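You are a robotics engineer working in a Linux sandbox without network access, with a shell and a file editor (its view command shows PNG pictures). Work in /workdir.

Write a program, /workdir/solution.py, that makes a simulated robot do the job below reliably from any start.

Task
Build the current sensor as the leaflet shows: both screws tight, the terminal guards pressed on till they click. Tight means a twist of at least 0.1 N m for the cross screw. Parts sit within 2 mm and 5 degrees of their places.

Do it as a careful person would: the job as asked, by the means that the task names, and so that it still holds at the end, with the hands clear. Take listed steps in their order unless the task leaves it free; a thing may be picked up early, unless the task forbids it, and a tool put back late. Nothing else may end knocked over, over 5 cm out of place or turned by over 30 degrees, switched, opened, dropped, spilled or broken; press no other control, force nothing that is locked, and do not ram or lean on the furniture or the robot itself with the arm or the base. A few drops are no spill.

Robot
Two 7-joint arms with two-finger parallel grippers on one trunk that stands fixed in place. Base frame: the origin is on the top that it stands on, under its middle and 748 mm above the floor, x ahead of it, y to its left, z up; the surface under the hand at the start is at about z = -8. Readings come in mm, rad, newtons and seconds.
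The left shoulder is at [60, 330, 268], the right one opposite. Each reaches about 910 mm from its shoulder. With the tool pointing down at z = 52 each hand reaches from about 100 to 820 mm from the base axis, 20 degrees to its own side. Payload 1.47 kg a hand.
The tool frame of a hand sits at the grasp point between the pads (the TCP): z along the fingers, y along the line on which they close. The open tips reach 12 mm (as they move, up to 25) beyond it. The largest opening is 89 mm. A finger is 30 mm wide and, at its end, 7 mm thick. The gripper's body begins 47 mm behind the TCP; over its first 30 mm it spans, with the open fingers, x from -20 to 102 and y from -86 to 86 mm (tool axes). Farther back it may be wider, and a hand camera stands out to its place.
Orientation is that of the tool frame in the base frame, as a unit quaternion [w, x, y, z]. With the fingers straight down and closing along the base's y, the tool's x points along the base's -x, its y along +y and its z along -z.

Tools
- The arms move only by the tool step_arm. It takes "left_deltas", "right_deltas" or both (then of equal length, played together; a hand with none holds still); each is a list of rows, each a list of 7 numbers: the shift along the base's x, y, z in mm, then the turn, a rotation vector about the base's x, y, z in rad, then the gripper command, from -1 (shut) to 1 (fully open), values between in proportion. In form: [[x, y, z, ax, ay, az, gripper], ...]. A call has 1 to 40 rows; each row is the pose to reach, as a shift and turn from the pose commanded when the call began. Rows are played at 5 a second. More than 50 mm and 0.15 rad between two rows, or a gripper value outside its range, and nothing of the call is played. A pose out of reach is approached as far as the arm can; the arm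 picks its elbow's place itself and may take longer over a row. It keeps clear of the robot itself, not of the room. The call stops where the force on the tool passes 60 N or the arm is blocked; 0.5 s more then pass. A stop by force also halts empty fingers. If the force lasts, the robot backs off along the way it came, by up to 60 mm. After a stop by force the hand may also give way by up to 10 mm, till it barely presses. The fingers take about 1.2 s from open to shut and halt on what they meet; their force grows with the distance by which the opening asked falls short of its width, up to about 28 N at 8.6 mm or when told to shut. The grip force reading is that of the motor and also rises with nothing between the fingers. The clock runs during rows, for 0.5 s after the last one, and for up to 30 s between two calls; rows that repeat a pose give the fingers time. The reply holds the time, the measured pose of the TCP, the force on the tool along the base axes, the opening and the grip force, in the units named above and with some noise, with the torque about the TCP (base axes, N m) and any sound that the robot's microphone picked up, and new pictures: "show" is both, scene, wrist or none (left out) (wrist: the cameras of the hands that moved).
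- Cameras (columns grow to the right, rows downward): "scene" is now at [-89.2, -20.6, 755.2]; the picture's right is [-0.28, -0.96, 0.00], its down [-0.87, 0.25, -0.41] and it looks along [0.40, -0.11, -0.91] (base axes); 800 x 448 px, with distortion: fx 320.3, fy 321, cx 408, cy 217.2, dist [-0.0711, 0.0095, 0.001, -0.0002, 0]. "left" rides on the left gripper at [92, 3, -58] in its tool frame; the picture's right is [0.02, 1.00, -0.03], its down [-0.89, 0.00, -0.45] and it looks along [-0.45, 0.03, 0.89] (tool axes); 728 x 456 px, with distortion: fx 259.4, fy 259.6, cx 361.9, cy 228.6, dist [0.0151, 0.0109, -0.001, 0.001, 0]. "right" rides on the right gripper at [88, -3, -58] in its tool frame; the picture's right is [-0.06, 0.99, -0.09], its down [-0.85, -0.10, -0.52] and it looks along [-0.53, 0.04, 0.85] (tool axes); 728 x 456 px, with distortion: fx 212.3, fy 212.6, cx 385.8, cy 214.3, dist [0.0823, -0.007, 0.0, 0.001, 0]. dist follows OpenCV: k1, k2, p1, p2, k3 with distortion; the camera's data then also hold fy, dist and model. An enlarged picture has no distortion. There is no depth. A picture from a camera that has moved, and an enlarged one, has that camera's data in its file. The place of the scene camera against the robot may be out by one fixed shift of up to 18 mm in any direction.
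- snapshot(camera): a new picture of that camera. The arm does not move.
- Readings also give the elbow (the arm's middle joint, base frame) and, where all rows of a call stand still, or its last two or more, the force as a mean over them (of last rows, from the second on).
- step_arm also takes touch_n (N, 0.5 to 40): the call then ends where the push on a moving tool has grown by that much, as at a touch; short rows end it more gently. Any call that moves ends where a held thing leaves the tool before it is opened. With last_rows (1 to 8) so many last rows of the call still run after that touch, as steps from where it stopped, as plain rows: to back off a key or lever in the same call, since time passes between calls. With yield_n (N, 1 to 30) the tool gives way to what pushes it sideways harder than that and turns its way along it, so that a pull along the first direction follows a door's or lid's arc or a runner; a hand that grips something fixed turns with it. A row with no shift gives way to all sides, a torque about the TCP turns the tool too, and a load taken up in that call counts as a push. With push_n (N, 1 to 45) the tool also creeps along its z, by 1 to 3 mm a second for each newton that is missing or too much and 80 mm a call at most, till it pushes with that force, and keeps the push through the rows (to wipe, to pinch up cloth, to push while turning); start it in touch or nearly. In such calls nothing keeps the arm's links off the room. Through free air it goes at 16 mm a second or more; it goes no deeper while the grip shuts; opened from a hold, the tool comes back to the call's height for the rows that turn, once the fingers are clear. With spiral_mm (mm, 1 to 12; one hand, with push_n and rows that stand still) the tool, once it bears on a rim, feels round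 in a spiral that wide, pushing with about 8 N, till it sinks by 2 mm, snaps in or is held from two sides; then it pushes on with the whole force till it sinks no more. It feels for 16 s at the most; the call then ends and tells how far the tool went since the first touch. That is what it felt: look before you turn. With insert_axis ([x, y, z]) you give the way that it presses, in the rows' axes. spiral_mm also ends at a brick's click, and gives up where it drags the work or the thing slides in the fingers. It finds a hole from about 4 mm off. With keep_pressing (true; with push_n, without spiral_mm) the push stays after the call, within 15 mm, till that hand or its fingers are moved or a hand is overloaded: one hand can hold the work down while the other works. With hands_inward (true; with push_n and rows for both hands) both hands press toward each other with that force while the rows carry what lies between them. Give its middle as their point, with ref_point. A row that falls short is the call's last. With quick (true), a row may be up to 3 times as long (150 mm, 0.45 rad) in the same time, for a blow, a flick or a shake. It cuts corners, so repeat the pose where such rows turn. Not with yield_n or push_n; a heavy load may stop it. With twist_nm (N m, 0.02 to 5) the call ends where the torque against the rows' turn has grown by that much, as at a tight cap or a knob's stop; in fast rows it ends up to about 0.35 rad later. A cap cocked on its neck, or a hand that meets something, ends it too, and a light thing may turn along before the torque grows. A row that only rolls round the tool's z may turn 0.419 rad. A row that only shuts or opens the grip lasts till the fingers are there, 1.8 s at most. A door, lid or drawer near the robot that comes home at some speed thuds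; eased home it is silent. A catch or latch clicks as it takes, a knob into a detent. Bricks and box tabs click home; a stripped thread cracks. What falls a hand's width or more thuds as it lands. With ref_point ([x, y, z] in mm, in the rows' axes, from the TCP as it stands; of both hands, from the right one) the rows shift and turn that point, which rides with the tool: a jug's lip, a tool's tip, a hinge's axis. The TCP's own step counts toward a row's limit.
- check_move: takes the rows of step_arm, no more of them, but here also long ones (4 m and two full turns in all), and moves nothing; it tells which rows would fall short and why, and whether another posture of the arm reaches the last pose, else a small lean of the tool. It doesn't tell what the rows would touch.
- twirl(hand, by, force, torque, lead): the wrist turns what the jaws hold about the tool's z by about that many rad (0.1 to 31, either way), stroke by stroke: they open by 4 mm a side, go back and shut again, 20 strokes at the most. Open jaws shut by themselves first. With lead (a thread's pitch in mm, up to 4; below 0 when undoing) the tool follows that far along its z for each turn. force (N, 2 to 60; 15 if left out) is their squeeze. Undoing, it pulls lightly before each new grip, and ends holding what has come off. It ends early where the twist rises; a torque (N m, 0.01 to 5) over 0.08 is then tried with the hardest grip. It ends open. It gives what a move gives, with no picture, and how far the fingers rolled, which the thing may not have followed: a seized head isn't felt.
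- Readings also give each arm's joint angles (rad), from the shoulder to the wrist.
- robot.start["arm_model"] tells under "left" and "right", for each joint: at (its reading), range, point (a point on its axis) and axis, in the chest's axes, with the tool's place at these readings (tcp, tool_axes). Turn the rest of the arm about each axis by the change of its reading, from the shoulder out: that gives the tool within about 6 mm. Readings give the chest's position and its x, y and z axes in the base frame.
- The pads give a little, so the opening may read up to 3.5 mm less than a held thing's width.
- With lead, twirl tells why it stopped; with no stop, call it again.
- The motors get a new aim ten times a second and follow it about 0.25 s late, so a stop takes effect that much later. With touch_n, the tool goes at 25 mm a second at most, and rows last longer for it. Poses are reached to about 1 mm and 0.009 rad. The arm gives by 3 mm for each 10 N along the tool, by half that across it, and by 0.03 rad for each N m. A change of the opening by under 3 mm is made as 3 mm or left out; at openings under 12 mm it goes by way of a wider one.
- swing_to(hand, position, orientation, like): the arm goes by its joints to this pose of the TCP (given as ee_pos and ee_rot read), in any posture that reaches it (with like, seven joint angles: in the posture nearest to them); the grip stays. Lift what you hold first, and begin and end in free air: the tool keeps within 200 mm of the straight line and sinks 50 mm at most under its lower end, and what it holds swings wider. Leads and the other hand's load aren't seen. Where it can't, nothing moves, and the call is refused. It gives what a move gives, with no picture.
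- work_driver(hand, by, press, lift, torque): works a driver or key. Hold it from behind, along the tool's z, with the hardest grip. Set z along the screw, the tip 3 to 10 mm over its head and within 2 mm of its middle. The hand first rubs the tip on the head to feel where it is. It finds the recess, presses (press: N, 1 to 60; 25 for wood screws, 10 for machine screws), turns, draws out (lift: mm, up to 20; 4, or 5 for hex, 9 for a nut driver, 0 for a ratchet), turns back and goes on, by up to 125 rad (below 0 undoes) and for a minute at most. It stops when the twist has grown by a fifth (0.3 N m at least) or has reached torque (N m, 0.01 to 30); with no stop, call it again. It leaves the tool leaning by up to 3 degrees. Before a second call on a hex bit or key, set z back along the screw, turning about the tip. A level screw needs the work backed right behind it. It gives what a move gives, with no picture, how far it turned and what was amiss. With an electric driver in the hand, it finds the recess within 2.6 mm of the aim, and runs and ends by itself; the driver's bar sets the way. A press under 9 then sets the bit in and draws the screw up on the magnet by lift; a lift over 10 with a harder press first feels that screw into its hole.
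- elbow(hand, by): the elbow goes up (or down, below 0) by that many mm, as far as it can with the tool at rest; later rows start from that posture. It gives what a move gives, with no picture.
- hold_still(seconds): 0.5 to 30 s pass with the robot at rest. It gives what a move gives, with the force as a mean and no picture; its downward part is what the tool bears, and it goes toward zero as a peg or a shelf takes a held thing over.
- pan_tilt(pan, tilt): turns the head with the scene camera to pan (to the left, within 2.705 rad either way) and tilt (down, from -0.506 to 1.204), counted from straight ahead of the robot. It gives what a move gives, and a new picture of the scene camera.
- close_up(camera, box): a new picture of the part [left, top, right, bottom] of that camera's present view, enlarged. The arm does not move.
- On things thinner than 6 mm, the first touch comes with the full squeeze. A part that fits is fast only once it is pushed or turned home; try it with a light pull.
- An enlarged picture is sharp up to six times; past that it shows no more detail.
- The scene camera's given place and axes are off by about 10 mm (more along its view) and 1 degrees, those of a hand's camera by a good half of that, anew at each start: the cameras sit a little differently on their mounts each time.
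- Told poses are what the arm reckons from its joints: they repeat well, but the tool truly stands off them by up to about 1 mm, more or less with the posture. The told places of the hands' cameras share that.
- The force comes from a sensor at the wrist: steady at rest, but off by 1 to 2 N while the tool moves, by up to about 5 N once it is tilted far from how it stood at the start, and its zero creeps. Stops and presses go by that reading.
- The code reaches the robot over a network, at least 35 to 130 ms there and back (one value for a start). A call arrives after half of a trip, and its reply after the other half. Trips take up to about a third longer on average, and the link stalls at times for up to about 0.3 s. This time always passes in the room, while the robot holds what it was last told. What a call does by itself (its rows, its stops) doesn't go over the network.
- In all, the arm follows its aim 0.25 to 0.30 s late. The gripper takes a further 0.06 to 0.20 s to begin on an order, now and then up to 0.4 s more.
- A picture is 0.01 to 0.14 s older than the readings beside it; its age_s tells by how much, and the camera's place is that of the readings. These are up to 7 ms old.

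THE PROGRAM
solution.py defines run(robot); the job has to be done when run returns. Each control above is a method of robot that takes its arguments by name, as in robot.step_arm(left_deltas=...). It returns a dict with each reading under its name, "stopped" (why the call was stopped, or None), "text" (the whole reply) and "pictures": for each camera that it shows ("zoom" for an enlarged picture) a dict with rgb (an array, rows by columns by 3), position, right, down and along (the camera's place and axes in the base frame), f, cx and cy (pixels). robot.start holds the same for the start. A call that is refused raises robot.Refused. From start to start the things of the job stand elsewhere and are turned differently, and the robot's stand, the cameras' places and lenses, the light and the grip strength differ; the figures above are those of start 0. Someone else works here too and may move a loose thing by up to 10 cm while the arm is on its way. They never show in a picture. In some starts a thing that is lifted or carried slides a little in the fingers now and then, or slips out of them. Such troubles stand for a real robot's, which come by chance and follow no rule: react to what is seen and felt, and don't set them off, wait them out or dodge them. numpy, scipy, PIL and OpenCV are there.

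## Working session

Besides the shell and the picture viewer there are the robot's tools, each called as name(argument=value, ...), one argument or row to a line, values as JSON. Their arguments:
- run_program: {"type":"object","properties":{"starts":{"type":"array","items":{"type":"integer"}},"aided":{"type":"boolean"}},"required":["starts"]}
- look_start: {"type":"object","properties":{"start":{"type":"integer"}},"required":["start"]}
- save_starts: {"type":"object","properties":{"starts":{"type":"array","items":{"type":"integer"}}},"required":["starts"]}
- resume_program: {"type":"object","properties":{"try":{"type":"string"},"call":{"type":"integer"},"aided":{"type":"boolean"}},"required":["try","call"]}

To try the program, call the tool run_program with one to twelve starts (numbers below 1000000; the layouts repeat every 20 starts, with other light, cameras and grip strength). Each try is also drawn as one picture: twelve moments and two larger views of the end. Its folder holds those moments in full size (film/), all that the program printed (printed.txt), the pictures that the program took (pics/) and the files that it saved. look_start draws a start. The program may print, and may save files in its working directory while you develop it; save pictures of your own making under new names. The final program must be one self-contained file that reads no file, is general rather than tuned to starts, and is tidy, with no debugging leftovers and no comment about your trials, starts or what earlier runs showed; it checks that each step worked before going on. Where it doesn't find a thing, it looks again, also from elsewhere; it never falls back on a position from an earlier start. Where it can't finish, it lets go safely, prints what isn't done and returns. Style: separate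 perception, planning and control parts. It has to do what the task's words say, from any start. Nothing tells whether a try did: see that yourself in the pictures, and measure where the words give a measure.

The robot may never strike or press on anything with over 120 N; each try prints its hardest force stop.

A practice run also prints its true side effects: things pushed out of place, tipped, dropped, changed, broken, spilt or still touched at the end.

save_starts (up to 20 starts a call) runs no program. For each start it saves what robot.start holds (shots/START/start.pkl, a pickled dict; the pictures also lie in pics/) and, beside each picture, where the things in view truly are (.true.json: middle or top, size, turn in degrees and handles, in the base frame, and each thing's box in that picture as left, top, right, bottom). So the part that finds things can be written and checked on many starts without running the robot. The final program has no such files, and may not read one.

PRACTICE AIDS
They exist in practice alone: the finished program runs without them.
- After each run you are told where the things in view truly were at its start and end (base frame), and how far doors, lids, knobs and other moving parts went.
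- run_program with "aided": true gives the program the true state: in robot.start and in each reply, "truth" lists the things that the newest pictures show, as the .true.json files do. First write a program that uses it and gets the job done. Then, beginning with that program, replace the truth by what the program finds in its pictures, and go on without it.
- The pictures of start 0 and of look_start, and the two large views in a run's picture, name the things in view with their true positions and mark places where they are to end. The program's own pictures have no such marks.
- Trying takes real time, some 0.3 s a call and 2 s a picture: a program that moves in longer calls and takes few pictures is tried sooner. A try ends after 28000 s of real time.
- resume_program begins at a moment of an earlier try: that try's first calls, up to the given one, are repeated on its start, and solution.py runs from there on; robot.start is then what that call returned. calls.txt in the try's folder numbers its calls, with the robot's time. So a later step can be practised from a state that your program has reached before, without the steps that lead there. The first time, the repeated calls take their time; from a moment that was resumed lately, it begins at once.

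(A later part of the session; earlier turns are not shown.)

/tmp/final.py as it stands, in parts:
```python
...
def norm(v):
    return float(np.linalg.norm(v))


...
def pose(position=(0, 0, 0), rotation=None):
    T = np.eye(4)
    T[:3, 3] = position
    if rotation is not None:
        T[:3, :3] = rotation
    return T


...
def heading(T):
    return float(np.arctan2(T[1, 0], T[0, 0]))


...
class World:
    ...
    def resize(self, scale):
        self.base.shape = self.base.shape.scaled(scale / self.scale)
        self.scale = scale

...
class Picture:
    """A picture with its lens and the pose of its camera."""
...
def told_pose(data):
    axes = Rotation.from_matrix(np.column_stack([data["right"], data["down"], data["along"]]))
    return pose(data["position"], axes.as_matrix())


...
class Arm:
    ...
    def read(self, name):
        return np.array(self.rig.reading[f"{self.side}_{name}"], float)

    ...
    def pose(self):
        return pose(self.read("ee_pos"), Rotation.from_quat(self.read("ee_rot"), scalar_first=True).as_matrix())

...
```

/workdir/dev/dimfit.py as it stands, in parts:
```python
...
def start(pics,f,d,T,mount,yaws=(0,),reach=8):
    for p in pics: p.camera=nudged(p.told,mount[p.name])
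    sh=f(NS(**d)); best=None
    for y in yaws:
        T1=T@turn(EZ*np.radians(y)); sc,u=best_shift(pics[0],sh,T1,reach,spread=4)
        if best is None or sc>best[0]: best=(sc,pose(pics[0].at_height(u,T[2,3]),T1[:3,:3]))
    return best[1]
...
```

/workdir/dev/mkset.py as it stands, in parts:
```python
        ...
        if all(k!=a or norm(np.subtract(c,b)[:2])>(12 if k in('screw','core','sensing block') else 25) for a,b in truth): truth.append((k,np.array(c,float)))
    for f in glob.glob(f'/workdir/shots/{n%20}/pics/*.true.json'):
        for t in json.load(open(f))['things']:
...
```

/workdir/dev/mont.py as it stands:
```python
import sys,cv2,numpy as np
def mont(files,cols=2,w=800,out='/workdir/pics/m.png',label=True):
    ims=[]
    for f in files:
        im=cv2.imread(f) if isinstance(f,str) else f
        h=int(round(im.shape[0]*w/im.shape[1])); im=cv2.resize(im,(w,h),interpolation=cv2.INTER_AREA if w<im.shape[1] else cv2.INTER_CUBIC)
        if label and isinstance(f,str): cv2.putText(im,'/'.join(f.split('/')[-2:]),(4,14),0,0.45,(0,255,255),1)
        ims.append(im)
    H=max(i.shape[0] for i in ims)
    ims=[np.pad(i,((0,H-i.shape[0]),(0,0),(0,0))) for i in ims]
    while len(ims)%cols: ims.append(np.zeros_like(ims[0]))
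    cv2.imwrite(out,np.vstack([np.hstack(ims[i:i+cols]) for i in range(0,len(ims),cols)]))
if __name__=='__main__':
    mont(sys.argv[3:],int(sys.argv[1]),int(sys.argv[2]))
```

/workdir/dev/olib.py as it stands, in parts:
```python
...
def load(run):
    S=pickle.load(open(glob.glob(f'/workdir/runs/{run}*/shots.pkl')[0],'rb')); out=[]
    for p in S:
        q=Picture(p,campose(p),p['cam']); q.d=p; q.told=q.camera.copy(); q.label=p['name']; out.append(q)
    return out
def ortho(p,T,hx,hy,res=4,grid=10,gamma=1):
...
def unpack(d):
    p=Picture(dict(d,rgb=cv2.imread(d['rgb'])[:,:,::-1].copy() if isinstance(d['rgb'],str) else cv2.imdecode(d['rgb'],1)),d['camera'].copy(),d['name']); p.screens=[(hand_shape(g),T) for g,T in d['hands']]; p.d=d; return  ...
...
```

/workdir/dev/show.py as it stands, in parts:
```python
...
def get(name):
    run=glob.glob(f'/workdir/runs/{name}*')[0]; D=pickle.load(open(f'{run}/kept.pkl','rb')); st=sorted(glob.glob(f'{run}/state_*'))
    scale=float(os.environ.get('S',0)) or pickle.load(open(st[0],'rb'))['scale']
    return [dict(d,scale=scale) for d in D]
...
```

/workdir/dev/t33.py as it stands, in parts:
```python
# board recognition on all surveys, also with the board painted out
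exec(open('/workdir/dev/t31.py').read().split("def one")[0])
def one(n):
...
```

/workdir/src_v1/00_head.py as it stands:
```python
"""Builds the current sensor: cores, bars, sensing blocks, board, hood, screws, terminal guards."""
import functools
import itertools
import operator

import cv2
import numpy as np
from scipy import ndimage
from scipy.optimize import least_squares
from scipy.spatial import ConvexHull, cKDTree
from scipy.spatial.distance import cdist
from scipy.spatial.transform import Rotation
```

```bash
cd /workdir && cat src/00_head.py src/18_world.py src/50_control.py
```

```text
"""Builds the current sensor: cores, bars, sensing blocks, board, hood, screws, terminal guards."""
import contextlib
import copy
import functools
import itertools
import operator

import cv2
import numpy as np
from scipy import ndimage
from scipy.optimize import least_squares
from scipy.spatial import ConvexHull
from scipy.spatial.distance import cdist
from scipy.spatial.transform import Rotation
PLAIN, CERTAIN, SURE, LIKELY, ODD_REST_DOUBT = 0.75, 0.68, 0.55, 0.33, 0.12
CEILING = 880.0


class Thing:
    """A thing on the table: its kind, its model and the pose in which it was last seen."""

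    def __init__(self, kind, shape, T, trust=1.0):
        self.kind, self.shape, self.pose, self.trust = kind, shape, T, trust
        self.seat = None
        self.measured = self.secured = self.tight = False

    @property
    def centre(self):
        return apply(self.pose, np.mean(self.shape.bounds, 0))

    @property
    def radius(self):
        return norm(np.diff(self.shape.bounds, axis=0)) / 2

    @property
    def screen(self):
        return self.shape, self.pose


def box_distance(points, low, high):
    outside = np.maximum(np.subtract(low, points), points - high)
    return np.linalg.norm(np.maximum(outside, 0), axis=-1) + np.minimum(outside.max(-1), 0)


def post_distance(points, x, y, radius, top):
    return np.maximum(np.hypot(points[..., 0] - x, points[..., 1] - y) - radius, points[..., 2] - top)


def mast_distance(points):
    """How far points are from the mast that bears the scene camera, with its foot and bracket."""
    lean = -0.14 * np.maximum(points[..., 2] - 100, 0)
    return np.min([post_distance(points, 0, 0, 50, 38), post_distance(points, 0, 0, 37, 100),
                   box_distance(points, (-105, -21, 80), (75, 21, 107)), post_distance(points, lean, 0, 28, 900),
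                   np.linalg.norm(points - (-110, 0, 760), axis=-1) - 90], 0)


def column_distance(points, sides=SIGNS):
    """How far points are from the columns on which the arms stand."""
    return np.min([[post_distance(points, 60, 330 * k, 52, 330), post_distance(points, 60, 330 * k, 64, 25),
                    post_distance(points, -5, 330 * k, 45, 70),
                    box_distance(points, (-30, 330 * k - 66, -20), (137, 330 * k + 66, 0))] for k in sides], (0, 1))


class Backdrop:
    """The leaflet, the bins and the shelves behind the fixture, as a field of distances in the fixture's frame."""

    STEP, NEAREST, SHELVES = 10.0, 130.0, 430.0
    X, Y, Z = np.arange(-750, 751, STEP), np.arange(-100, 451, STEP), np.arange(-10, 401, STEP)

    def __init__(self, front=165.0, bins=False):
        """For each x, front tells at which y the table ends being free, and bins whether a bin stands there."""
        depth = self.Y - np.broadcast_to(front, self.X.shape)[:, None]
        walls = np.minimum(42 + ndimage.maximum_filter1d(depth, 7, axis=0), 76)
        heights = np.where(np.reshape(bins, (-1, 1)), walls, np.minimum(1.5 * depth, 290))
        heights = np.where(self.Y >= self.SHELVES, 1e3, np.where(depth < 0, -99, heights))
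        self.field = ndimage.distance_transform_edt(self.Z > heights[..., None], self.STEP) - 3

    def distance(self, points):
        cells = (np.reshape(points, (-1, 3)) - (self.X[0], self.Y[0], self.Z[0])) / self.STEP
        return ndimage.map_coordinates(self.field, cells.T, order=1, mode="nearest").reshape(np.shape(points)[:-1])


class World:
    """What is known about the table and the things on it."""

    def __init__(self):
        self.table = -5.0
        self.scale = 1.0
        self.fixture, self.base = Thing(None, fixture_shape(), np.eye(4)), Thing(None, base_shape(), np.eye(4))
        self.things = [self.fixture, self.base]
        self.backdrop = Backdrop()
        self.base_home, self.homes = None, {}
        self.surveyed = False
        self.empty_spots, self.strays = [], []

    def resize(self, scale):
        self.base.shape = self.base.shape.scaled(scale / self.scale)
        self.scale = scale

    def shape(self, kind):
        return kind.shape.scaled(self.scale if kind.sized else 1.0)

    def loose(self, kind):
        return [thing for thing in self.things if thing.kind is kind and thing.seat is None]

    def fitted(self, kind=None):
        return [thing for thing in self.things if thing.seat is not None and kind in (None, thing.kind)]

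    def fitted_at(self, kind, seat):
        return next((t for t in self.fitted(kind) if norm(t.seat[:2, 3] - seat[:2, 3]) < 5), None)

    def forget(self, thing):
        """Gives a thing up for lost; if that was close to the sensor, it may lie on it."""
        self.things = [t for t in self.things if t is not thing]
        self.surveyed = False
        if self.on_fixture(thing.centre, 30):
            self.strays.append(thing)

    def is_ruled_out(self, thing):
        misses = sum(thing.kind is kind and norm((thing.centre - spot)[:2]) < 12 for kind, spot in self.empty_spots)
        return misses >= (3 if thing.trust > CERTAIN else 1)

    def take_note(self, found):
        """Adds things that were found; of each kind the likeliest stay."""
        found = [thing for thing in found if not self.is_ruled_out(thing)]
        for kind in KINDS:
            known = [t for t in self.loose(kind) if all(norm(t.centre - f.centre) > 14 for f in found if f.kind is kind)]
            ranked = sorted(known + [t for t in found if t.kind is kind], key=lambda t: -t.trust)
            self.things = [t for t in self.things if t not in self.loose(kind)]
            self.things += ranked[:kind.count - len(self.fitted(kind))]

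    def on_fixture(self, point, margin=0.0):
        return (np.abs(apply(inverse(self.fixture.pose), point)) < self.fixture.shape.bounds[1] + margin)[:2].all()

    def near(self, point, reach, skip=()):
        return [t for t in self.things if t not in skip and norm(t.centre - point) < reach + t.radius]

    def move_base(self, T):
        self.base.pose = T
        for thing in self.fitted():
            thing.pose = T @ thing.seat

    def backdrop_distance(self, points):
        return self.backdrop.distance(apply(inverse(self.fixture.pose), points))

    def wall_distance(self, points):
        """How far points are from the mast, the arms' columns and the backdrop."""
        return np.min([mast_distance(points), column_distance(points), self.backdrop_distance(points)], 0)

    def is_open(self, point):
        """Whether a part could lie at this point of the table."""
        point = np.append(point[:2], self.table)
        free = min(self.wall_distance(point), point[0] + 40)
        return free > 3 and abs(apply(inverse(self.fixture.pose), point)[0]) < 620

    def room_distance(self, points):
        """How far points are from the table top and from all that is tall, but for the arms."""
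        heights = points[..., 2]
        return np.min([heights - self.table, CEILING - heights, mast_distance(points), self.backdrop_distance(points)], 0)

    def work_distance(self, points):
        """How far points are from the space that the parts on the table and the finished sensor may take up."""
        low, high = self.fixture.shape.bounds
        sensor = box_distance(apply(inverse(self.fixture.pose), points), low, (*high[:2], 65))
        return np.minimum(sensor, points[..., 2] - self.table - 35)

    def distance(self, points, skip=()):
        """How far points are from the room, the arms' columns and the boxes round the things."""
        found = np.minimum(self.room_distance(points), column_distance(points))
        low = points[..., 2] < self.table + 130
        for thing in self.things:
            if thing not in skip and low.any():
                local = apply(inverse(thing.pose), points[low])
                found[low] = np.minimum(found[low], box_distance(local, *thing.shape.bounds))
        return found
# ----------------------------------------------------------------------------------------------
# Control: arms and cameras
# ----------------------------------------------------------------------------------------------

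class Trouble(Exception):
    """A step did not work."""


class Unreachable(Trouble):
    """The arm found no way to a pose."""


class Lost(Trouble):
    """A thing is not where it was thought to be."""

    def __init__(self, thing, how):
        super().__init__(f"the {thing.kind.name} {how}")
        self.thing = thing


class Rig:
    """The robot with its newest readings."""

    def __init__(self, robot, world):
        self.robot, self.world, self.reading = robot, world, robot.start
        self.random = np.random.default_rng(0)
        self.heard = ""
        self.arms = [Arm(self, side, world) for side in ("left", "right")]
        self.scene = Camera(self, "scene", robot.start["pictures"]["scene"])

    def call(self, control, **arguments):
        try:
            reply = getattr(self.robot, control)(**arguments)
        except self.robot.Refused as refusal:
            raise Unreachable(f"{control} was refused: {refusal}") from refusal
        if "left_ee_pos" in reply:
            self.reading = reply
        self.heard += str(reply.get("heard", ""))
        return reply

    @property
    def planners(self):
        return {arm: arm.lone_planner for arm in self.arms}

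    def turn_head(self, pan, tilt_down):
        self.scene.told = told_pose(self.call("pan_tilt", pan=pan, tilt=tilt_down)["pictures"]["scene"])


def told_pose(data):
    axes = Rotation.from_matrix(np.column_stack([data["right"], data["down"], data["along"]]))
    return pose(data["position"], axes.as_matrix())


class Camera:
    """A camera, fixed or on an arm, and the error of its told pose."""

    def __init__(self, rig, name, data, arm=None):
        self.rig, self.name, self.arm = rig, name, arm
        self.lens = Picture(data, np.eye(4), name)
        self.told = inverse(self.carrier) @ told_pose(data)
        self.error = np.eye(4)

    @property
    def carrier(self):
        return self.arm.pose if self.arm else np.eye(4)

    @property
    def mount(self):
        return self.told @ self.error

    def picture(self, data):
        picture = Picture(data, told_pose(data) @ self.error, self.name)
        picture.screens = [(hand_shape(round(self.arm.gap)), self.arm.pose)] if self.arm else []
        picture.balls = np.vstack([arm.body[:Planner.FAR_FROM_HAND if arm is self.arm else None]
                                   for arm in self.rig.arms])
        return picture

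    def whole(self):
        return self.picture(self.rig.call("snapshot", camera=self.name)["pictures"][self.name])

    def part(self, middle, zoom):
        """An enlarged picture round a pixel of the whole view."""
        half = self.lens.size / 2 / np.clip(zoom, 1, 6)
        middle = np.clip(middle, half, self.lens.size - half)
        box = np.round([*(middle - half), *(middle + half)]).astype(int).tolist()
        return self.picture(self.rig.call("close_up", camera=self.name, box=box)["pictures"]["zoom"])

    def close_up(self, points, margin=0.0):
        """An enlarged picture of these points and of so many mm round them."""
        local = apply(inverse(self.carrier @ self.mount), np.atleast_2d(points))
        pixels = self.lens.pixels(local[:, None] + margin * np.array([EX, -EX, EY, -EY])).reshape(-1, 2)
        pixels = np.clip(pixels, 0, self.lens.size)
        low, high = pixels.min(0), pixels.max(0)
        return self.part((low + high) / 2, (self.lens.size / (high - low + 1)).min())

    def mosaic(self, points, zoom):
        """One large picture of the area that these points cover, pieced together from enlarged ones."""
        pixels = self.lens.pixels(apply(inverse(self.carrier @ self.mount), points))
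        pixels = pixels[self.lens.contains(pixels)]
        tile, low, high = self.lens.size / zoom, pixels.min(0), pixels.max(0)
        counts = np.ceil((high - low + 1) / (0.85 * tile))
        cell = (high - low + 1) / counts
        tiles = [self.part(low + (index + 0.5) * cell, zoom) for index in np.unique((pixels - low) // cell, axis=0)]
        return pieced(tiles, self.whole())


class Arm:
    """One arm with its gripper, its camera and what it holds."""

    def __init__(self, rig, side, world):
        self.rig, self.side, self.world = rig, side, world
        self.camera = Camera(rig, side, rig.reading["pictures"][side], self)
        self._planner = Planner(Chain(rig.reading, side), world)
        self.opening = FULL_GAP
        self.load = self.load_pose = self.hold = None

    def read(self, name):
        return np.array(self.rig.reading[f"{self.side}_{name}"], float)

    @property
    def pose(self):
        return pose(self.read("ee_pos"), Rotation.from_quat(self.read("ee_rot"), scalar_first=True).as_matrix())

    @property
    def joints(self):
        return self.read("joint angles")

    @property
    def gap(self):
        return float(self.read("finger_gap"))

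    @property
    def other(self):
        return next(arm for arm in self.rig.arms if arm is not self)

    @property
    def body(self):
        """The arm and its load as balls."""
        balls = self._planner.body(self.joints)
        if self.load:
            centres = apply(self.pose @ self.load_pose, np.linspace(*self.load.shape.bounds, 6))
            balls = np.vstack([balls, np.column_stack([centres, np.full(6, 30)])])
        return balls

    @property
    def planner(self):
        """The arm's planner for the present opening and load and for where the other arm is."""
        planner = self._planner.holding(self.gap, self.load, self.load_pose)
        planner.other = self.other.body
        return planner

    @property
    def lone_planner(self):
        """The arm's planner for when the other arm is parked."""
        planner, other = self.planner, self.other._planner
        planner.other = other.body(other.home_posture) + (0, 0, 0, 15)
        return planner

    def rows(self, poses, start):
        """The rows for these poses, in the whole steps in which the arm moves."""
        rows, spin = [], np.zeros(3)
        for T in poses:
            shift, short = difference(start, T)
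            shift, short = shift.round(), short * (np.abs(short) > 0.0055)
            spin = min((short + k * 2 * np.pi * unit(short) for k in (0, -1, 1)), key=lambda v, last=spin: norm(v - last))
            rows.append([*shift.tolist(), *spin.tolist(), float(np.clip(2 * self.opening / FULL_GAP - 1, -1, 1))])
        return {f"{self.side}_deltas": rows}

    def play(self, poses, **options):
        """Moves through the poses, one row each; tells why it stopped early, or None."""
        start = self.pose
        for k in range(0, len(poses), 40):
            chunk = poses[k:k + 40]
            stopped = self.rig.call("step_arm", **self.rows(chunk, start), **options)["stopped"]
            self.check_load(stopped)
            if stopped:
                return stopped
            start = chunk[-1]
        return None

    def check_load(self, stopped):
        if self.load and (self.gap < 1.5 or "left the tool" in (stopped or "")):
            thing, self.load = self.load, None
            thing.pose = self.pose @ self.load_pose
            raise Lost(thing, "has slipped out of the fingers")

    def move(self, target, step=30.0, **options):
        return self.play(blend(self.pose, target, step), **options)

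    def shift(self, shift, step=30.0, **options):
        return self.move(shifted(self.pose, shift), step, **options)

    def rest(self, rows=2):
        self.play([self.pose] * rows)

    def grip(self, opening):
        if opening != self.opening:
            self.opening = opening
            self.rest()

    def release(self, spare):
        """Lets go of the load, with the fingers that much wider."""
        thing, self.load = self.load, None
        thing.pose = self.pose @ self.load_pose
        self.grip(max(self.hold.width + spare, 13))

    def reaches(self, poses):
        """Whether the robot itself finds all these poses in reach."""
        thinned = poses[::-1][::len(poses) // 40 + 1][::-1]
        try:
            return "fall short" not in self.rig.call("check_move", **self.rows(thinned, self.pose))["text"]
        except Unreachable:
            return False

    def ways(self, target, ahead):
        """The ways to the target that the arm can go from its posture, each with its strain from there on; best first."""
        planner = self.planner
        paths = [(planner.follow(self.joints, way + ahead), way) for way in planner.routes(self.pose, target)]
        return sorted(((planner.strain(path[len(way) - 1:]).max(), way) for path, way in paths if path is not None),
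                      key=lambda option: option[0] + 0.05 * len(option[1]))

    def travel(self, target, onward=()):
        """Goes through free air to the target, in a posture that also reaches the onward poses."""
        planner = self.planner
        ahead = [T for a, b in zip([target, *onward], onward) for T in blend(a, b, 50, 0.25)]
        postures, strains = planner.postures([target, *ahead])
        bearable = np.inf if self.load else min(strains, default=np.inf) + 1.5
        for strain, way in self.ways(target, ahead):
            if strain < bearable + 3 * (len(way) < 8) and self.reaches(way + ahead):
                return self.pass_through(way)
        for posture in postures[np.argsort(strains + 0.2 * np.abs(postures - self.joints).sum(1))][:3]:
            try:
                self.swing_above(target, posture)
            except Unreachable:
                continue
            way = blend(self.pose, target)
            if self.reaches(way + ahead):
                return self.pass_through(way)
        planner.setbacks.append((planner.HOPELESS, [*onward, target][0]))
        raise Unreachable(f"the {self.side} arm finds no way to {target[:3, 3].round()}")

    def pass_through(self, way):
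        """Plays a planned way; a load is carried gently."""
        if self.load:
            way = [T for a, b in zip([self.pose, *way], way) for T in blend(a, b, 24, 0.146)]
        stopped = self.play(way)
        shift, spin = difference(self.pose, way[-1])
        if stopped or norm(shift) > 6 or norm(spin) > 0.05:
            self._planner.setbacks.append((3, way[-1]))
            raise Unreachable(f"the {self.side} arm did not get through: {stopped}")

    def airy(self, T, posture):
        """The way up from a pose to where the hand has room to swing, and the posture there."""
        planner, way = self.planner, [T]
        while planner.hand_room(way[-1])[0] < 70 and len(way) < 8 and way[-1][2, 3] < 400:
            path = planner.follow(posture, [shifted(way[-1], 25 * EZ)])
            if path is None or np.diff(planner.hand_room([way[-1], shifted(way[-1], 25 * EZ)]))[0] < -1:
                break
            way, posture = way + [shifted(way[-1], 25 * EZ)], path[0]
        return way, posture

    def swing_above(self, target, posture):
        """Changes the posture by the joints and ends above the target."""
        way, _ = self.airy(self.pose, self.joints)
        if len(way) > 1:
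            self.pass_through(way[1:])
        stations = self.planner.swings(self.joints, self.airy(target, posture)[1], self.rig.random)
        if stations is None:
            raise Unreachable(f"the {self.side} arm has no room to change its posture")
        for q in stations:
            self.swing(q)

    def swing(self, posture):
        """Goes to a posture by the joints; where that is refused, leads the tool along the same way."""
        count = int(np.abs(posture - self.joints).max() / 0.1) + 2
        way = self._planner.chain.forward(np.linspace(self.joints, posture, count))[0]
        quaternion = Rotation.from_matrix(way[-1, :3, :3]).as_quat(scalar_first=True)
        try:
            stopped = self.rig.call("swing_to", hand=self.side, position=way[-1, :3, 3].tolist(),
                                    orientation=quaternion.tolist(), like=posture.tolist())["stopped"]
        except Unreachable:
            way = [T for a, b in zip([self.pose, *way[1:]], way[1:]) for T in blend(a, b)]
            if not self.reaches(way):
                raise
            stopped = self.play(way)
            log('swing by rows', posture, self.joints)  # DEV
        self.check_load(stopped)
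        if stopped:
            raise Trouble(f"the {self.side} arm was stopped: {stopped}")

    def park(self):
        """Takes the arm up and aside, out of the other's way and out of the scene camera's view."""
        home = self._planner.home
        if norm(self.pose[:2, 3] - home[:2, 3]) > 10 or self.pose[2, 3] < home[2, 3] - 10:
            try:
                self.swing_above(home, self._planner.home_posture)
            except Unreachable:
                self.travel(home)

    def view(self, point, yaw, slant, distance):
        """The tool pose from which the camera looks at the point: from the side yaw, slant off the vertical."""
        mount = self.camera.mount
        T = tool_down((0, 0, 0), yaw, np.arctan2(-mount[0, 2], mount[2, 2]) - slant)
        return shifted(T, point + distance * rot(EZ * yaw) @ rot(EY * slant) @ EZ - T[:3, :3] @ mount[:3, 3])
```

```bash
cd /workdir && cat dev/show.py; grep -n -B1 '^look sensing\|^look terminal\|^look core\|^look bar' runs/050_start208/log.txt | grep -v '^--' | cut -c1-70 | paste - - | awk '{print $2,$(NF-7),$(NF-6),$(NF-5)}' | head -0; python3 - <<'E'
import pickle
D=pickle.load(open('/workdir/runs/050_start208/kept.pkl','rb'))
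print(sorted({(d['n'],d['label'],d.get('kind')) for d in D if d['label'] in('near',)}))
print([(d['n'],d['label']) for d in D][-12:])
E
```

```text
# show.py RUN label [indices] | show.py RUN:call RUN:call ... : overlays of kept pictures
exec(open('/workdir/dev/olib.py').read())
def get(name):
    run=glob.glob(f'/workdir/runs/{name}*')[0]; D=pickle.load(open(f'{run}/kept.pkl','rb')); st=sorted(glob.glob(f'{run}/state_*'))
    scale=float(os.environ.get('S',0)) or pickle.load(open(st[0],'rb'))['scale']
    return [dict(d,scale=scale) for d in D]
if ':' in sys.argv[1]:
    D=[]
    for a in sys.argv[1:]:
        name,calls=a.split(':'); A=get(name)
        for c in calls.split(','):
            lab=c.rstrip('0123456789'); n=int(c[len(lab):]); D.append(min((d for d in A if d['label'].startswith(lab)),key=lambda d:abs(d['n']-n)))
            if D[-1]['label']=='tip': D[-1:]=[d for d in A if d['n']==D[-1]['n']]
else:
    D=[d for d in get(sys.argv[1]) if d['label'] in sys.argv[2].split(',')]
    if len(sys.argv)<4: print([d['n'] for d in D]); sys.exit()
    D=[D[int(i)] for i in sys.argv[3].split(',')]
ims=[]
for d in D:
    p=unpack(d); scale=d['scale']; sh=next((k.shape for k in KINDS if k.name==d.get('kind')),base_shape()).scaled(scale)
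    im=draw(p,[(sh,d['fit'])]+[(globals()[n+'_shape']().scaled(scale),T) for n,T in d.get('more',[])] if 'fit' in d and not os.environ.get('RAW') else [],2 if p.size[0]<1000 else 1,float(os.environ.get('G',0.8))); cv2.putText(im,f"{d['label']} #{d['n']}",(8,30),0,1,(0,255,255),2); ims.append(im)
n=len(ims); cols=1 if n==1 else 2 if n<=4 else 3; mont(ims,cols,{1:1000,2:640,3:500}[cols])
[(102, 'near', 'core'), (145, 'near', 'core'), (198, 'near', 'core'), (241, 'near', 'bar'), (285, 'near', 'bar'), (330, 'near', 'bar'), (373, 'near', 'sensing block'), (419, 'near', 'sensing block'), (465, 'near', 'sensing block'), (511, 'near', 'board'), (554, 'near', 'hood'), (598, 'near', 'screw'), (662, 'near', 'screw'), (723, 'near', 'screwdriver'), (857, 'near', 'terminal guard'), (908, 'near', 'terminal guard'), (940, 'near', 'terminal guard')]
[(936, 'look'), (936, 'look'), (940, 'near'), (950, 'held'), (951, 'base'), (955, 'held'), (956, 'base'), (962, 'held'), (972, 'base'), (981, 'base'), (994, 'base'), (1005, 'base')]
```

```bash
cd /workdir && RAW=1 python3 dev/show.py 050_start208:near373,base495,near857,base1005; python3 -c "
import cv2; im=cv2.imread('/workdir/pics/m.png'); cv2.imwrite('/workdir/pics/m.png',cv2.resize(im,None,fx=.8,fy=.8,interpolation=cv2.INTER_AREA))"
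```

```text
(no output)
```

View /workdir/pics/m.png

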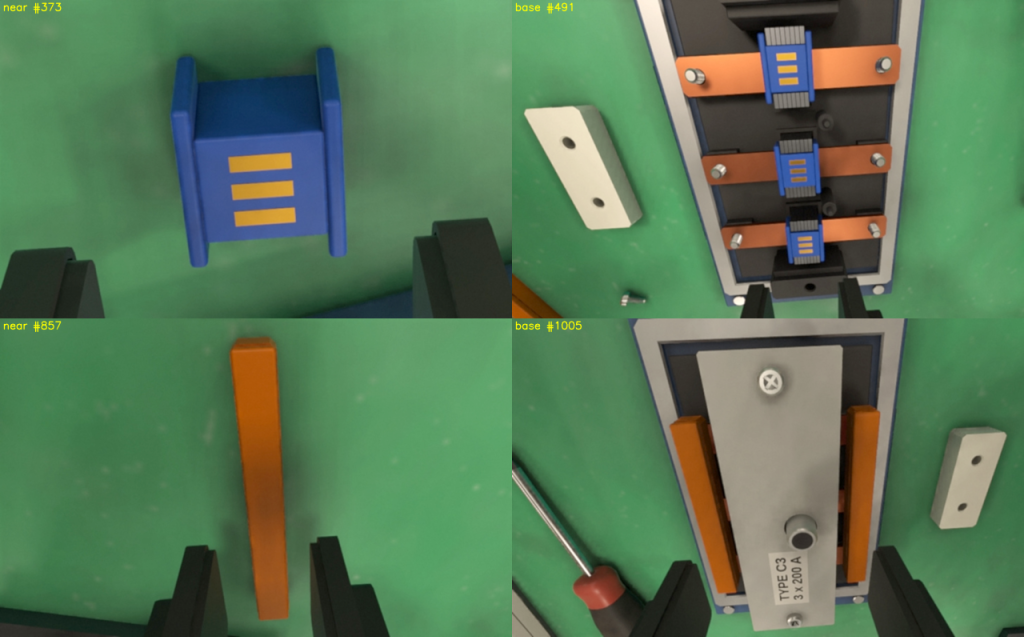

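```bash
cd /workdir && cat src/65_fit.py src/66_drive.py
```

```text
# ----------------------------------------------------------------------------------------------
# The job: fitting the parts
# ----------------------------------------------------------------------------------------------

NUDGES = [radius * rot(angle * EZ) @ EX for radius, angles in ((0, (0, 0)), (0.8, (0, 4, 2, 6)), (1.5, (1, 5, 3, 7)))
          for angle in np.multiply(angles, np.pi / 4)]


def is_seated(thing, T, world):
    """Whether a part at pose T is as good as on its seat."""
    seat = apply(world.base.pose @ thing.seat, thing.shape.box)
    gaps = cdist(apply(T, thing.shape.box), seat).min(1)
    upright = quarter_turns(thing, T[2, :3]) == 0
    return upright and norm(apply(T, thing.shape.box).mean(0) - seat.mean(0)) < 2.0 and gaps.max() < 3.5


def let_go(arm):
    """Opens the fingers and tells whether the part is gone; a guard that doesn't slide down is taken again."""
    thing = arm.load
    arm.release(3.2 if thing.kind is GUARD else 5)
    if thing.kind is GUARD:
        arm.grip(0)
        arm.load = thing if arm.gap > 5 else None
    return arm.load is None


def insert(arm, seat, stage, world):
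    """Lowers the held part onto its seat and lets go; if it is stopped short, lifts it, looks and tries anew."""
    thing, entry = arm.load, stage.entry * world.scale

    def target(nudge=(0, 0, 0)):
        return world.base.pose @ shifted(seat, nudge) @ inverse(arm.load_pose)

    def height():
        return arm.pose[2, 3] - target()[2, 3]

    def look():
        if measure_load(arm) < 0.3 or norm(rotvec(arm.load_pose @ arm.hold.tool)) > 0.3:
            raise Trouble(f"the {thing.kind.name} has shifted in the fingers")
        measure_base(arm, world)

    top = max(apply(t.pose, t.shape.box)[:, 2].max() for t in [world.base, *world.fitted()])
    clear = top + 6 - apply(world.base.pose @ seat, thing.shape.box)[:, 2].min()
    arm.travel(shifted(target(), (clear + 10) * EZ), [target()])
    if thing.kind is not HOOD:
        look()
        creep(arm, target(), (clear, entry + 6))
    for nudge in NUDGES:
        if thing.kind is HOOD:
            arm.travel(shifted(target(-65 * EY), (clear + 10) * EZ))
            look()
            arm.move(shifted(target(), clear * EZ), 20)
        else:
            look()
        creep(arm, target(nudge), (entry + 3, entry + 1, entry - 2, -1.5), touch=stage.touch)
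        log('crept', difference(arm.pose, target())[0])  # DEV
        if 1.5 <= height() < entry / 2:
            arm.move(shifted(target(nudge), -5 * EZ), 1.0, touch_n=2 * stage.touch)
            log('pushed', difference(arm.pose, target())[0])  # DEV
        if height() < (3 if thing.kind is GUARD else min(entry / 2, 2.4)):
            measure_load(arm)
            if abs(height()) < 3 and tilt(thing.pose @ inverse(seat)) * thing.radius < 2.5 and let_go(arm):
                return
        arm.shift(max((clear if thing.kind is HOOD else entry) + 5 - height(), 4) * EZ, 10)
    arm.planner.setbacks.append((3, target()))
    world.surveyed = False
    for below, number in underneath(stage, seat, world.scale):
        world.fitted_at(below.kind, below.seat(number, world.scale)).secured = False
    raise Trouble(f"the {thing.kind.name} does not go in")


def put_in(plan, stage, world):
    """Puts the held part on its seat and draws the hand back."""
    arm, thing, seat = plan.arm, plan.thing, inverse(world.base.pose) @ plan.place
    insert(arm, seat, stage, world)
    thing.seat = seat
    arm.shift(60 * EZ, 12)


def unseat(thing):
    thing.seat, thing.secured = None, False
    return Trouble(f"the {thing.kind.name} does not sit in its place")


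def confirm(rig, thing, world):
    """Makes sure that a part has stayed on its seat."""
    arm = hover(rig, thing)
    arm.rest(1)
    measure_base(arm, world)
    picture = arm.camera.close_up(apply(thing.pose, thing.shape.box), 8)
    fit = fit_pose([picture], *thing.screen, (0.5, 0.5, 0.5, 0.02, 0.02, 0.02), 1.5, screens_round(world, thing))
    keep([picture], 'seated', prior=thing.pose, fit=fit.pose, kind=thing.kind.name)  # DEV
    log('seated', round(fit.support, 2), *difference(thing.pose, fit.pose))  # DEV
    if fit.support < 0.55 or not is_seated(thing, fit.pose, world):
        if look_closely(arm, thing, world) < 0.4 or not is_seated(thing, thing.pose, world):
            raise unseat(thing)


def come_over(rig, world, tools, opening):
    """Brings the handier arm over one of these tool poses, given in the base's frame; gives the arm and that pose."""
    arm, tool = easiest(rig.planners, [world.base.pose @ T for T in tools])
    within_base = inverse(world.base.pose) @ tool
    arm.other.park()
    arm.grip(opening)
    arm.travel(shifted(tool, 40 * EZ), [tool])
    arm.rest(1)
    measure_base(arm, world)
    return arm, world.base.pose @ within_base


def run_down(rig, screw, world):
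    """Turns a screw that stands in its hole down with the fingers."""
    seat = pose((*screw.seat[:2, 3], HOOD_TOP * world.scale))
    arm, tool = come_over(rig, world, [seat @ Hold(tool_down(2.8 * EZ, k * np.pi / 4), 20).tool for k in range(8)], 20)
    left, stopped = 36.0, "the fingers met something" if creep(arm, tool, (14, 6, 0), touch=3.0) else None
    while left > 3.5 and not stopped:
        reply = rig.call("twirl", hand=arm.side, by=min(left, 31), force=15, lead=0.25)
        left, stopped = left - max(reply["fingers rolled"], 5), reply["stopped"]
    arm.rest()
    arm.shift(40 * EZ, 12)
    arm.rest(1)
    measure_base(arm, world)
    pictures = pictures_around(arm, screw, 10)
    fit, height = find_standing_screw(pictures, screw, world)
    keep(pictures, 'seated', fit=fit.pose, kind='screw')  # DEV
    log('seated', round(fit.support, 2), round(height, 1), fit.pose[:3, 3] - screw_hole(screw, world))  # DEV
    if fit.support < 0.4 or norm((fit.pose[:3, 3] - screw_hole(screw, world))[:2]) > 3:
        raise unseat(screw)
    screw.seat = shifted(seat, height * EZ)


def press_home(rig, guard, world):
    """Presses a guard that sits on its studs with the shut fingers, harder and harder, till it clicks."""
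    y, top = guard.seat[1, 3], (BAR_TOP + GUARD_HEIGHT) * world.scale
    guard.seat = pose((0, y, BAR_TOP * world.scale), guard.seat[:3, :3])
    for x in (0, -30, 30):
        tools = [Hold(tool_down((x, y + 1.5 * np.sign(y), top), yaw), 0).tool for yaw in (0, np.pi)]
        arm, tool = come_over(rig, world, tools, 0)
        met = creep(arm, tool, (14, 6, -3), touch=3.0)
        height = arm.pose[2, 3] - tool[2, 3]
        log('guard height', met, height)  # DEV
        for force in (14, 24, 34, 45) if met and height < 5 else ():
            if not clicked(rig):
                arm.play([arm.pose] * 12, push_n=force)
        log('guard pressed', rig.heard, arm.pose[2, 3] - tool[2, 3], arm.read('ft_force'))  # DEV
        arm.shift(50 * EZ, 12)
        if clicked(rig):
            return
        if not met or height >= 5:
            break
    raise unseat(guard)


def clicked(rig):
    return "snap" in rig.heard or "click" in rig.heard


def fit_part(rig, world, stage, number):
    """Brings a part to the stage's seat of this number, unless one sits there, and secures it."""
    seat = stage.seat(number, world.scale)
    if not world.fitted_at(stage.kind, seat):
        for below in underneath(stage, seat, world.scale):
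            fit_part(rig, world, *below)
        log('=====', stage.kind.name, 'call', SPY[0].n, 'real', round(time.time() - SPY[0].t0)); save_state(rig, world, SPY[0].n)  # DEV
        plan = fetch(rig, world, stage.kind, functools.partial(plan_fitting, seat=seat))
        rig.heard = ""
        put_in(plan, stage, world)
    thing = world.fitted_at(stage.kind, seat)
    if not thing.secured:
        {SCREW: run_down, GUARD: press_home}.get(stage.kind, confirm)(rig, thing, world)
        thing.secured = True


def centre_sensor(rig, world):
    """Slides the sensor by its hood back to where the base stood, if the work has moved it in the fixture."""
    width = np.ptp(world.shape(HOOD).bounds[:, 1])
    holds = [Hold(tool_down((0, 0, HOOD_TOP * world.scale - 7), yaw), width) for yaw in (0, np.pi)]
    for _ in range(3):
        arm, tool = come_over(rig, world, [hold.tool for hold in holds], width + 10)
        shift, spin = difference(world.base.pose, world.base_home)
        log('off centre', shift, spin)  # DEV
        if norm(shift[:2]) < 1.0 and norm(spin) < 0.02:
            return
        if not creep(arm, tool, (14, 4, 0)):
            arm.grip(0)
            arm.move(shifted(world.base_home, -shift[2] * EZ) @ inverse(world.base.pose) @ tool, touch_n=20)
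            arm.grip(width + 10)
        arm.shift(40 * EZ, 12)
# ----------------------------------------------------------------------------------------------
# The job: tightening the screws with the screwdriver
# ----------------------------------------------------------------------------------------------

TWIST, STROKE = 0.22, 2.6


def holds_from_behind(arm):
    return arm.load is not None and arm.load.kind is DRIVER and abs(arm.hold.tool[2, 2]) > 0.9


def hand_over(giver):
    """Passes the screwdriver to the other hand: from a hold across it to one from behind, or back."""
    taker, driver, scale = giver.other, giver.load, giver.world.scale
    back = holds_from_behind(giver)
    side = (giver if back else taker).planner.side
    hold = nose_holds(scale)[0] if back else rear_hold(scale, side)
    plan = Plan(taker, driver, hold, hold.width + 18)
    taker.park()
    giver.travel(meeting_pose(side) @ inverse(giver.load_pose))
    taker.grip(plan.opening)
    taker.travel(backed(meeting_pose(side) @ hold.tool, 100))
    for _ in range(3):
        measure_load(giver, [taker.camera], (0, -0.3, 0.3))
        shift, spin = difference(driver.pose, meeting_pose(side))
        if norm(shift) < 6 and norm(spin) < 0.06:
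            break
        giver.move(meeting_pose(side) @ inverse(giver.load_pose), touch_n=5)
        driver.pose = giver.pose @ giver.load_pose
    grasp(plan)
    giver.release(18)
    giver.move(backed(giver.pose, 100))
    giver.park()


def watching_pose(helper, point, world):
    """An easy pose from which the helper's camera sees the point from the side, askew to the base; and that side."""
    planner = helper.lone_planner
    yaws = heading(world.base.pose) + np.add.outer(np.arange(4) * QUARTER, (0.55, 1.0)).ravel()
    views = [(helper.view(point, yaw, 1.05, 250), yaw) for yaw in yaws if np.sin(yaw) * planner.side > 0.55]
    return min(views, key=lambda view: planner.effort(view[0], 0) + 99 * (planner.hand_room(view[0])[0] < 15))


def held_tip(arm):
    """The point of the held screwdriver in the tool frame."""
    return apply(arm.load_pose, arm.load.shape.bounds[0, 2] * EZ)


def measure_tip(arm, screw, world):
    """Finds tip and screw with both hands' cameras; gives the way from the tip to the head, and the head's height."""
    arm.rest(1)
    guess, head = apply(arm.pose, held_tip(arm)), apply(screw.pose, HEAD_HEIGHT * EZ)
    pictures = [arm.other.camera.close_up([head, guess + 15 * EZ], 20), arm.camera.close_up([head, guess + 50 * EZ], 16)]
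    tip = find_tip(pictures, guess, arm.pose, world.scale)
    seen, height = find_screw(pictures, screw, world, tip.pose)
    way = apply(seen.pose, HEAD_HEIGHT * world.scale * EZ) - tip.pose[:3, 3]
    keep(pictures, 'tip', fit=seen.pose, kind='screw', more=[('tip', tip.pose)])  # DEV
    log('tip', round(tip.support, 2), (inverse(arm.pose) @ tip.pose)[:3, 3], 'screw', round(seen.support, 2), round(height, 1), 'way', way)  # DEV
    if min(tip.support, seen.support) < 0.35:
        raise Trouble("the tip of the screwdriver is not to be seen at the screw")
    point = apply(inverse(arm.pose), tip.pose[:3, 3])
    arm.load_pose = turn(np.cross(unit(held_tip(arm)), unit(point))) @ arm.load_pose
    arm.load_pose = shifted(arm.load_pose, point - held_tip(arm))
    screw.pose = seen.pose
    return way, height


def stroke(arm, screw, world):
    """Sets the bit into the screw's head and turns it once under pressure; tells whether the screw is tight."""
    for _ in range(4):
        way, _ = measure_tip(arm, screw, world)
        if norm(way[:2]) < 0.9 and way[2] > -7:
            break
        arm.shift(way + 4.5 * EZ, touch_n=3)
    arm.shift(-12 * EZ, touch_n=3)
    angles = [0, 0, 0, 0, *np.linspace(0, STROKE, 30), STROKE - 0.08, STROKE - 0.08]
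    poses = [swung(arm.pose, apply(arm.pose, held_tip(arm)), -angle * EZ) for angle in angles]
    if "torque" not in (arm.play(poses, push_n=10, twist_nm=TWIST) or ""):
        return False
    arm.shift(6 * EZ)
    way, height = measure_tip(arm, screw, world)
    return norm(way[:2]) < 3.5 and height < 2.5


def drive(arm, screw, world):
    """Turns a screw with the screwdriver till it is tight, while the other hand's camera watches."""
    def above(height, angle=0.0):
        place = screw.pose[:3, 3] + (HEAD_HEIGHT + height + norm(held_tip(arm))) * EZ
        return tool_down(place, yaw - angle) @ turn(np.cross(unit(held_tip(arm)), EZ))

    helper = arm.other
    helper.park()
    view, yaw = watching_pose(helper, screw.pose[:3, 3], world)
    yaw -= min((-QUARTER, QUARTER), key=lambda angle: arm.planner.effort(above(0, angle + STROKE / 2), 35))
    arm.travel(above(35), [above(0), above(0, STROKE)])
    arm.rest(1)
    measure_base(arm, world)
    helper.grip(FULL_GAP)
    helper.travel(view)
    for _ in range(24):
        creep(arm, above(0), (20, 14), touch=3.0)
        screw.tight = stroke(arm, screw, world)
        arm.shift(28 * EZ, 12)
        if screw.tight:
            return
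    raise Trouble("a screw does not get tight")


def tighten_screws(rig, world):
    log('===== tighten', 'call', SPY[0].n, 'real', round(time.time() - SPY[0].t0)); save_state(rig, world, SPY[0].n)  # DEV
    slack = [screw for screw in world.fitted(SCREW) if not screw.tight]
    if slack:
        efforts = {planner.side: max(driving_effort(planner, screw) for screw in slack)
                   for planner in rig.planners.values()}
        giver = fetch(rig, world, DRIVER, functools.partial(plan_handing, efforts=efforts)).arm
        hand_over(giver)
        for screw in slack:
            drive(giver.other, screw, world)


def return_driver(rig, world):
    """Makes sure that the screwdriver lies where it was taken from."""
    survey(rig, world)
    driver, home = locate(rig, world, DRIVER)[0], Thing(DRIVER, world.shape(DRIVER), world.homes[DRIVER])
    log('driver off by', driver.centre - home.centre, bearing(driver) - bearing(home))  # DEV
    if norm(driver.centre - home.centre) > 25 or abs(wrap(bearing(driver) - bearing(home))) > 0.25:
        lay_down(fetch(rig, world, DRIVER, plan_returning).arm, world, home.pose)
```

```bash
cd /workdir && cat > /tmp/m.py <<'E'
exec(open('/workdir/dev/t31.py').read().split("def one")[0])
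import json
ims=[]
for n in sorted(S)[::-1]:
    L=[t for f in glob.glob(f'/workdir/shots/{n%20}/pics/*.true.json') for t in json.load(open(f))['things'] if t['name']=='leaflet']
    if not L: continue
    p=unpack(S[n]['pic']); c=np.array(L[0]['centre'],float); yaw=heading(S[n]['fixture'])
    T=pose(c,rot(yaw*EZ)@rot(0.9*EX)); im=ortho(p,T,200,150,1,0)
    if (im.max(2)==0).mean()<0.25:
        cv2.putText(im,str(n),(4,14),0,0.5,(0,0,255),1); ims.append(im)
print(len(ims),L); pickle.dump(ims,open('/tmp/leaf.pkl','wb')); mont(ims[:9],3,400)
E
python3 /tmp/m.py
```

```text
0 [{'name': 'leaflet', 'centre': [605.0, -14.0, 126.0], 'size': [424.0, 195.0, 268.0], 'yaw': -52.0, 'tilt': 0, 'foot_top_z': [-8.0, 260.0], 'box': [237, 7, 405, 194]}, {'name': 'leaflet', 'centre': [605.0, -14.0, 126.0], 'size': [424.0, 195.0, 268.0], 'yaw': -52.0, 'tilt': 0, 'foot_top_z': [-8.0, 260.0], 'box': [426, 84, 827, 489]}, {'name': 'leaflet', 'centre': [605.0, -14.0, 126.0], 'size': [424.0, 195.0, 268.0], 'yaw': -52.0, 'tilt': 0, 'foot_top_z': [-8.0, 260.0], 'box': [223, 121, 610, 465]}]Traceback (most recent call last):
  File "/tmp/m.py", line 11, in <module>
    print(len(ims),L); pickle.dump(ims,open('/tmp/leaf.pkl','wb')); mont(ims[:9],3,400)
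                                                                    ~~~~^^^^^^^^^^^^^^^
  File "/workdir/dev/mont.py", line 9, in mont
    H=max(i.shape[0] for i in ims)
ValueError: max() iterable argument is empty
```

View /workdir/pics/m.png

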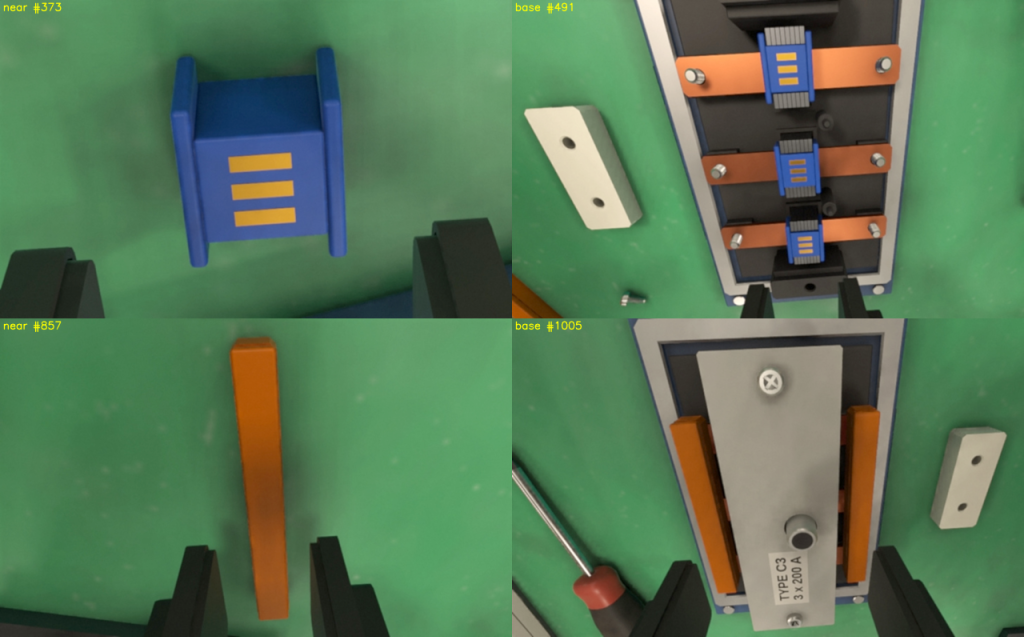

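```bash
cd /workdir && ls shots | tr '\n' ' '; cat > /tmp/m.py <<'E'
exec(open('/workdir/dev/olib.py').read())
import json
ims=[]
for n in sorted(map(int,os.listdir('shots'))):
    st=pickle.load(open(f'shots/{n}/start.pkl','rb')); best=None
    L=[t for f in glob.glob(f'/workdir/shots/{n}/pics/*.true.json') for t in json.load(open(f))['things'] if t['name']=='leaflet']
    if not L: continue
    c=np.array(L[0]['centre'],float); T=pose(c,rot(np.radians(L[0]['yaw'])*EZ)@rot(1.0*EX))
    for cam in ('left','right'):
        d=st['pictures'][cam]; p=Picture(d,told_pose(d),cam); im=ortho(p,T,200,150,1,0); sc=norm(p.eye-c)+2000*(im.max(2)==0).mean()
        if best is None or sc<best[0]: best=(sc,im)
    cv2.putText(best[1],str(n),(4,14),0,0.5,(0,0,255),1); ims.append(best)
print(len(ims)); mont([i for _,i in sorted(ims,key=first)[:9]],3,400)
E
python3 /tmp/m.py
```

```text
0 1 10 1000 1001 11 12 128 13 14 15 151 16 17 18 19 2 20 21 3 33 4 40 41 5 53 6 7 73 8 9 93 15
```

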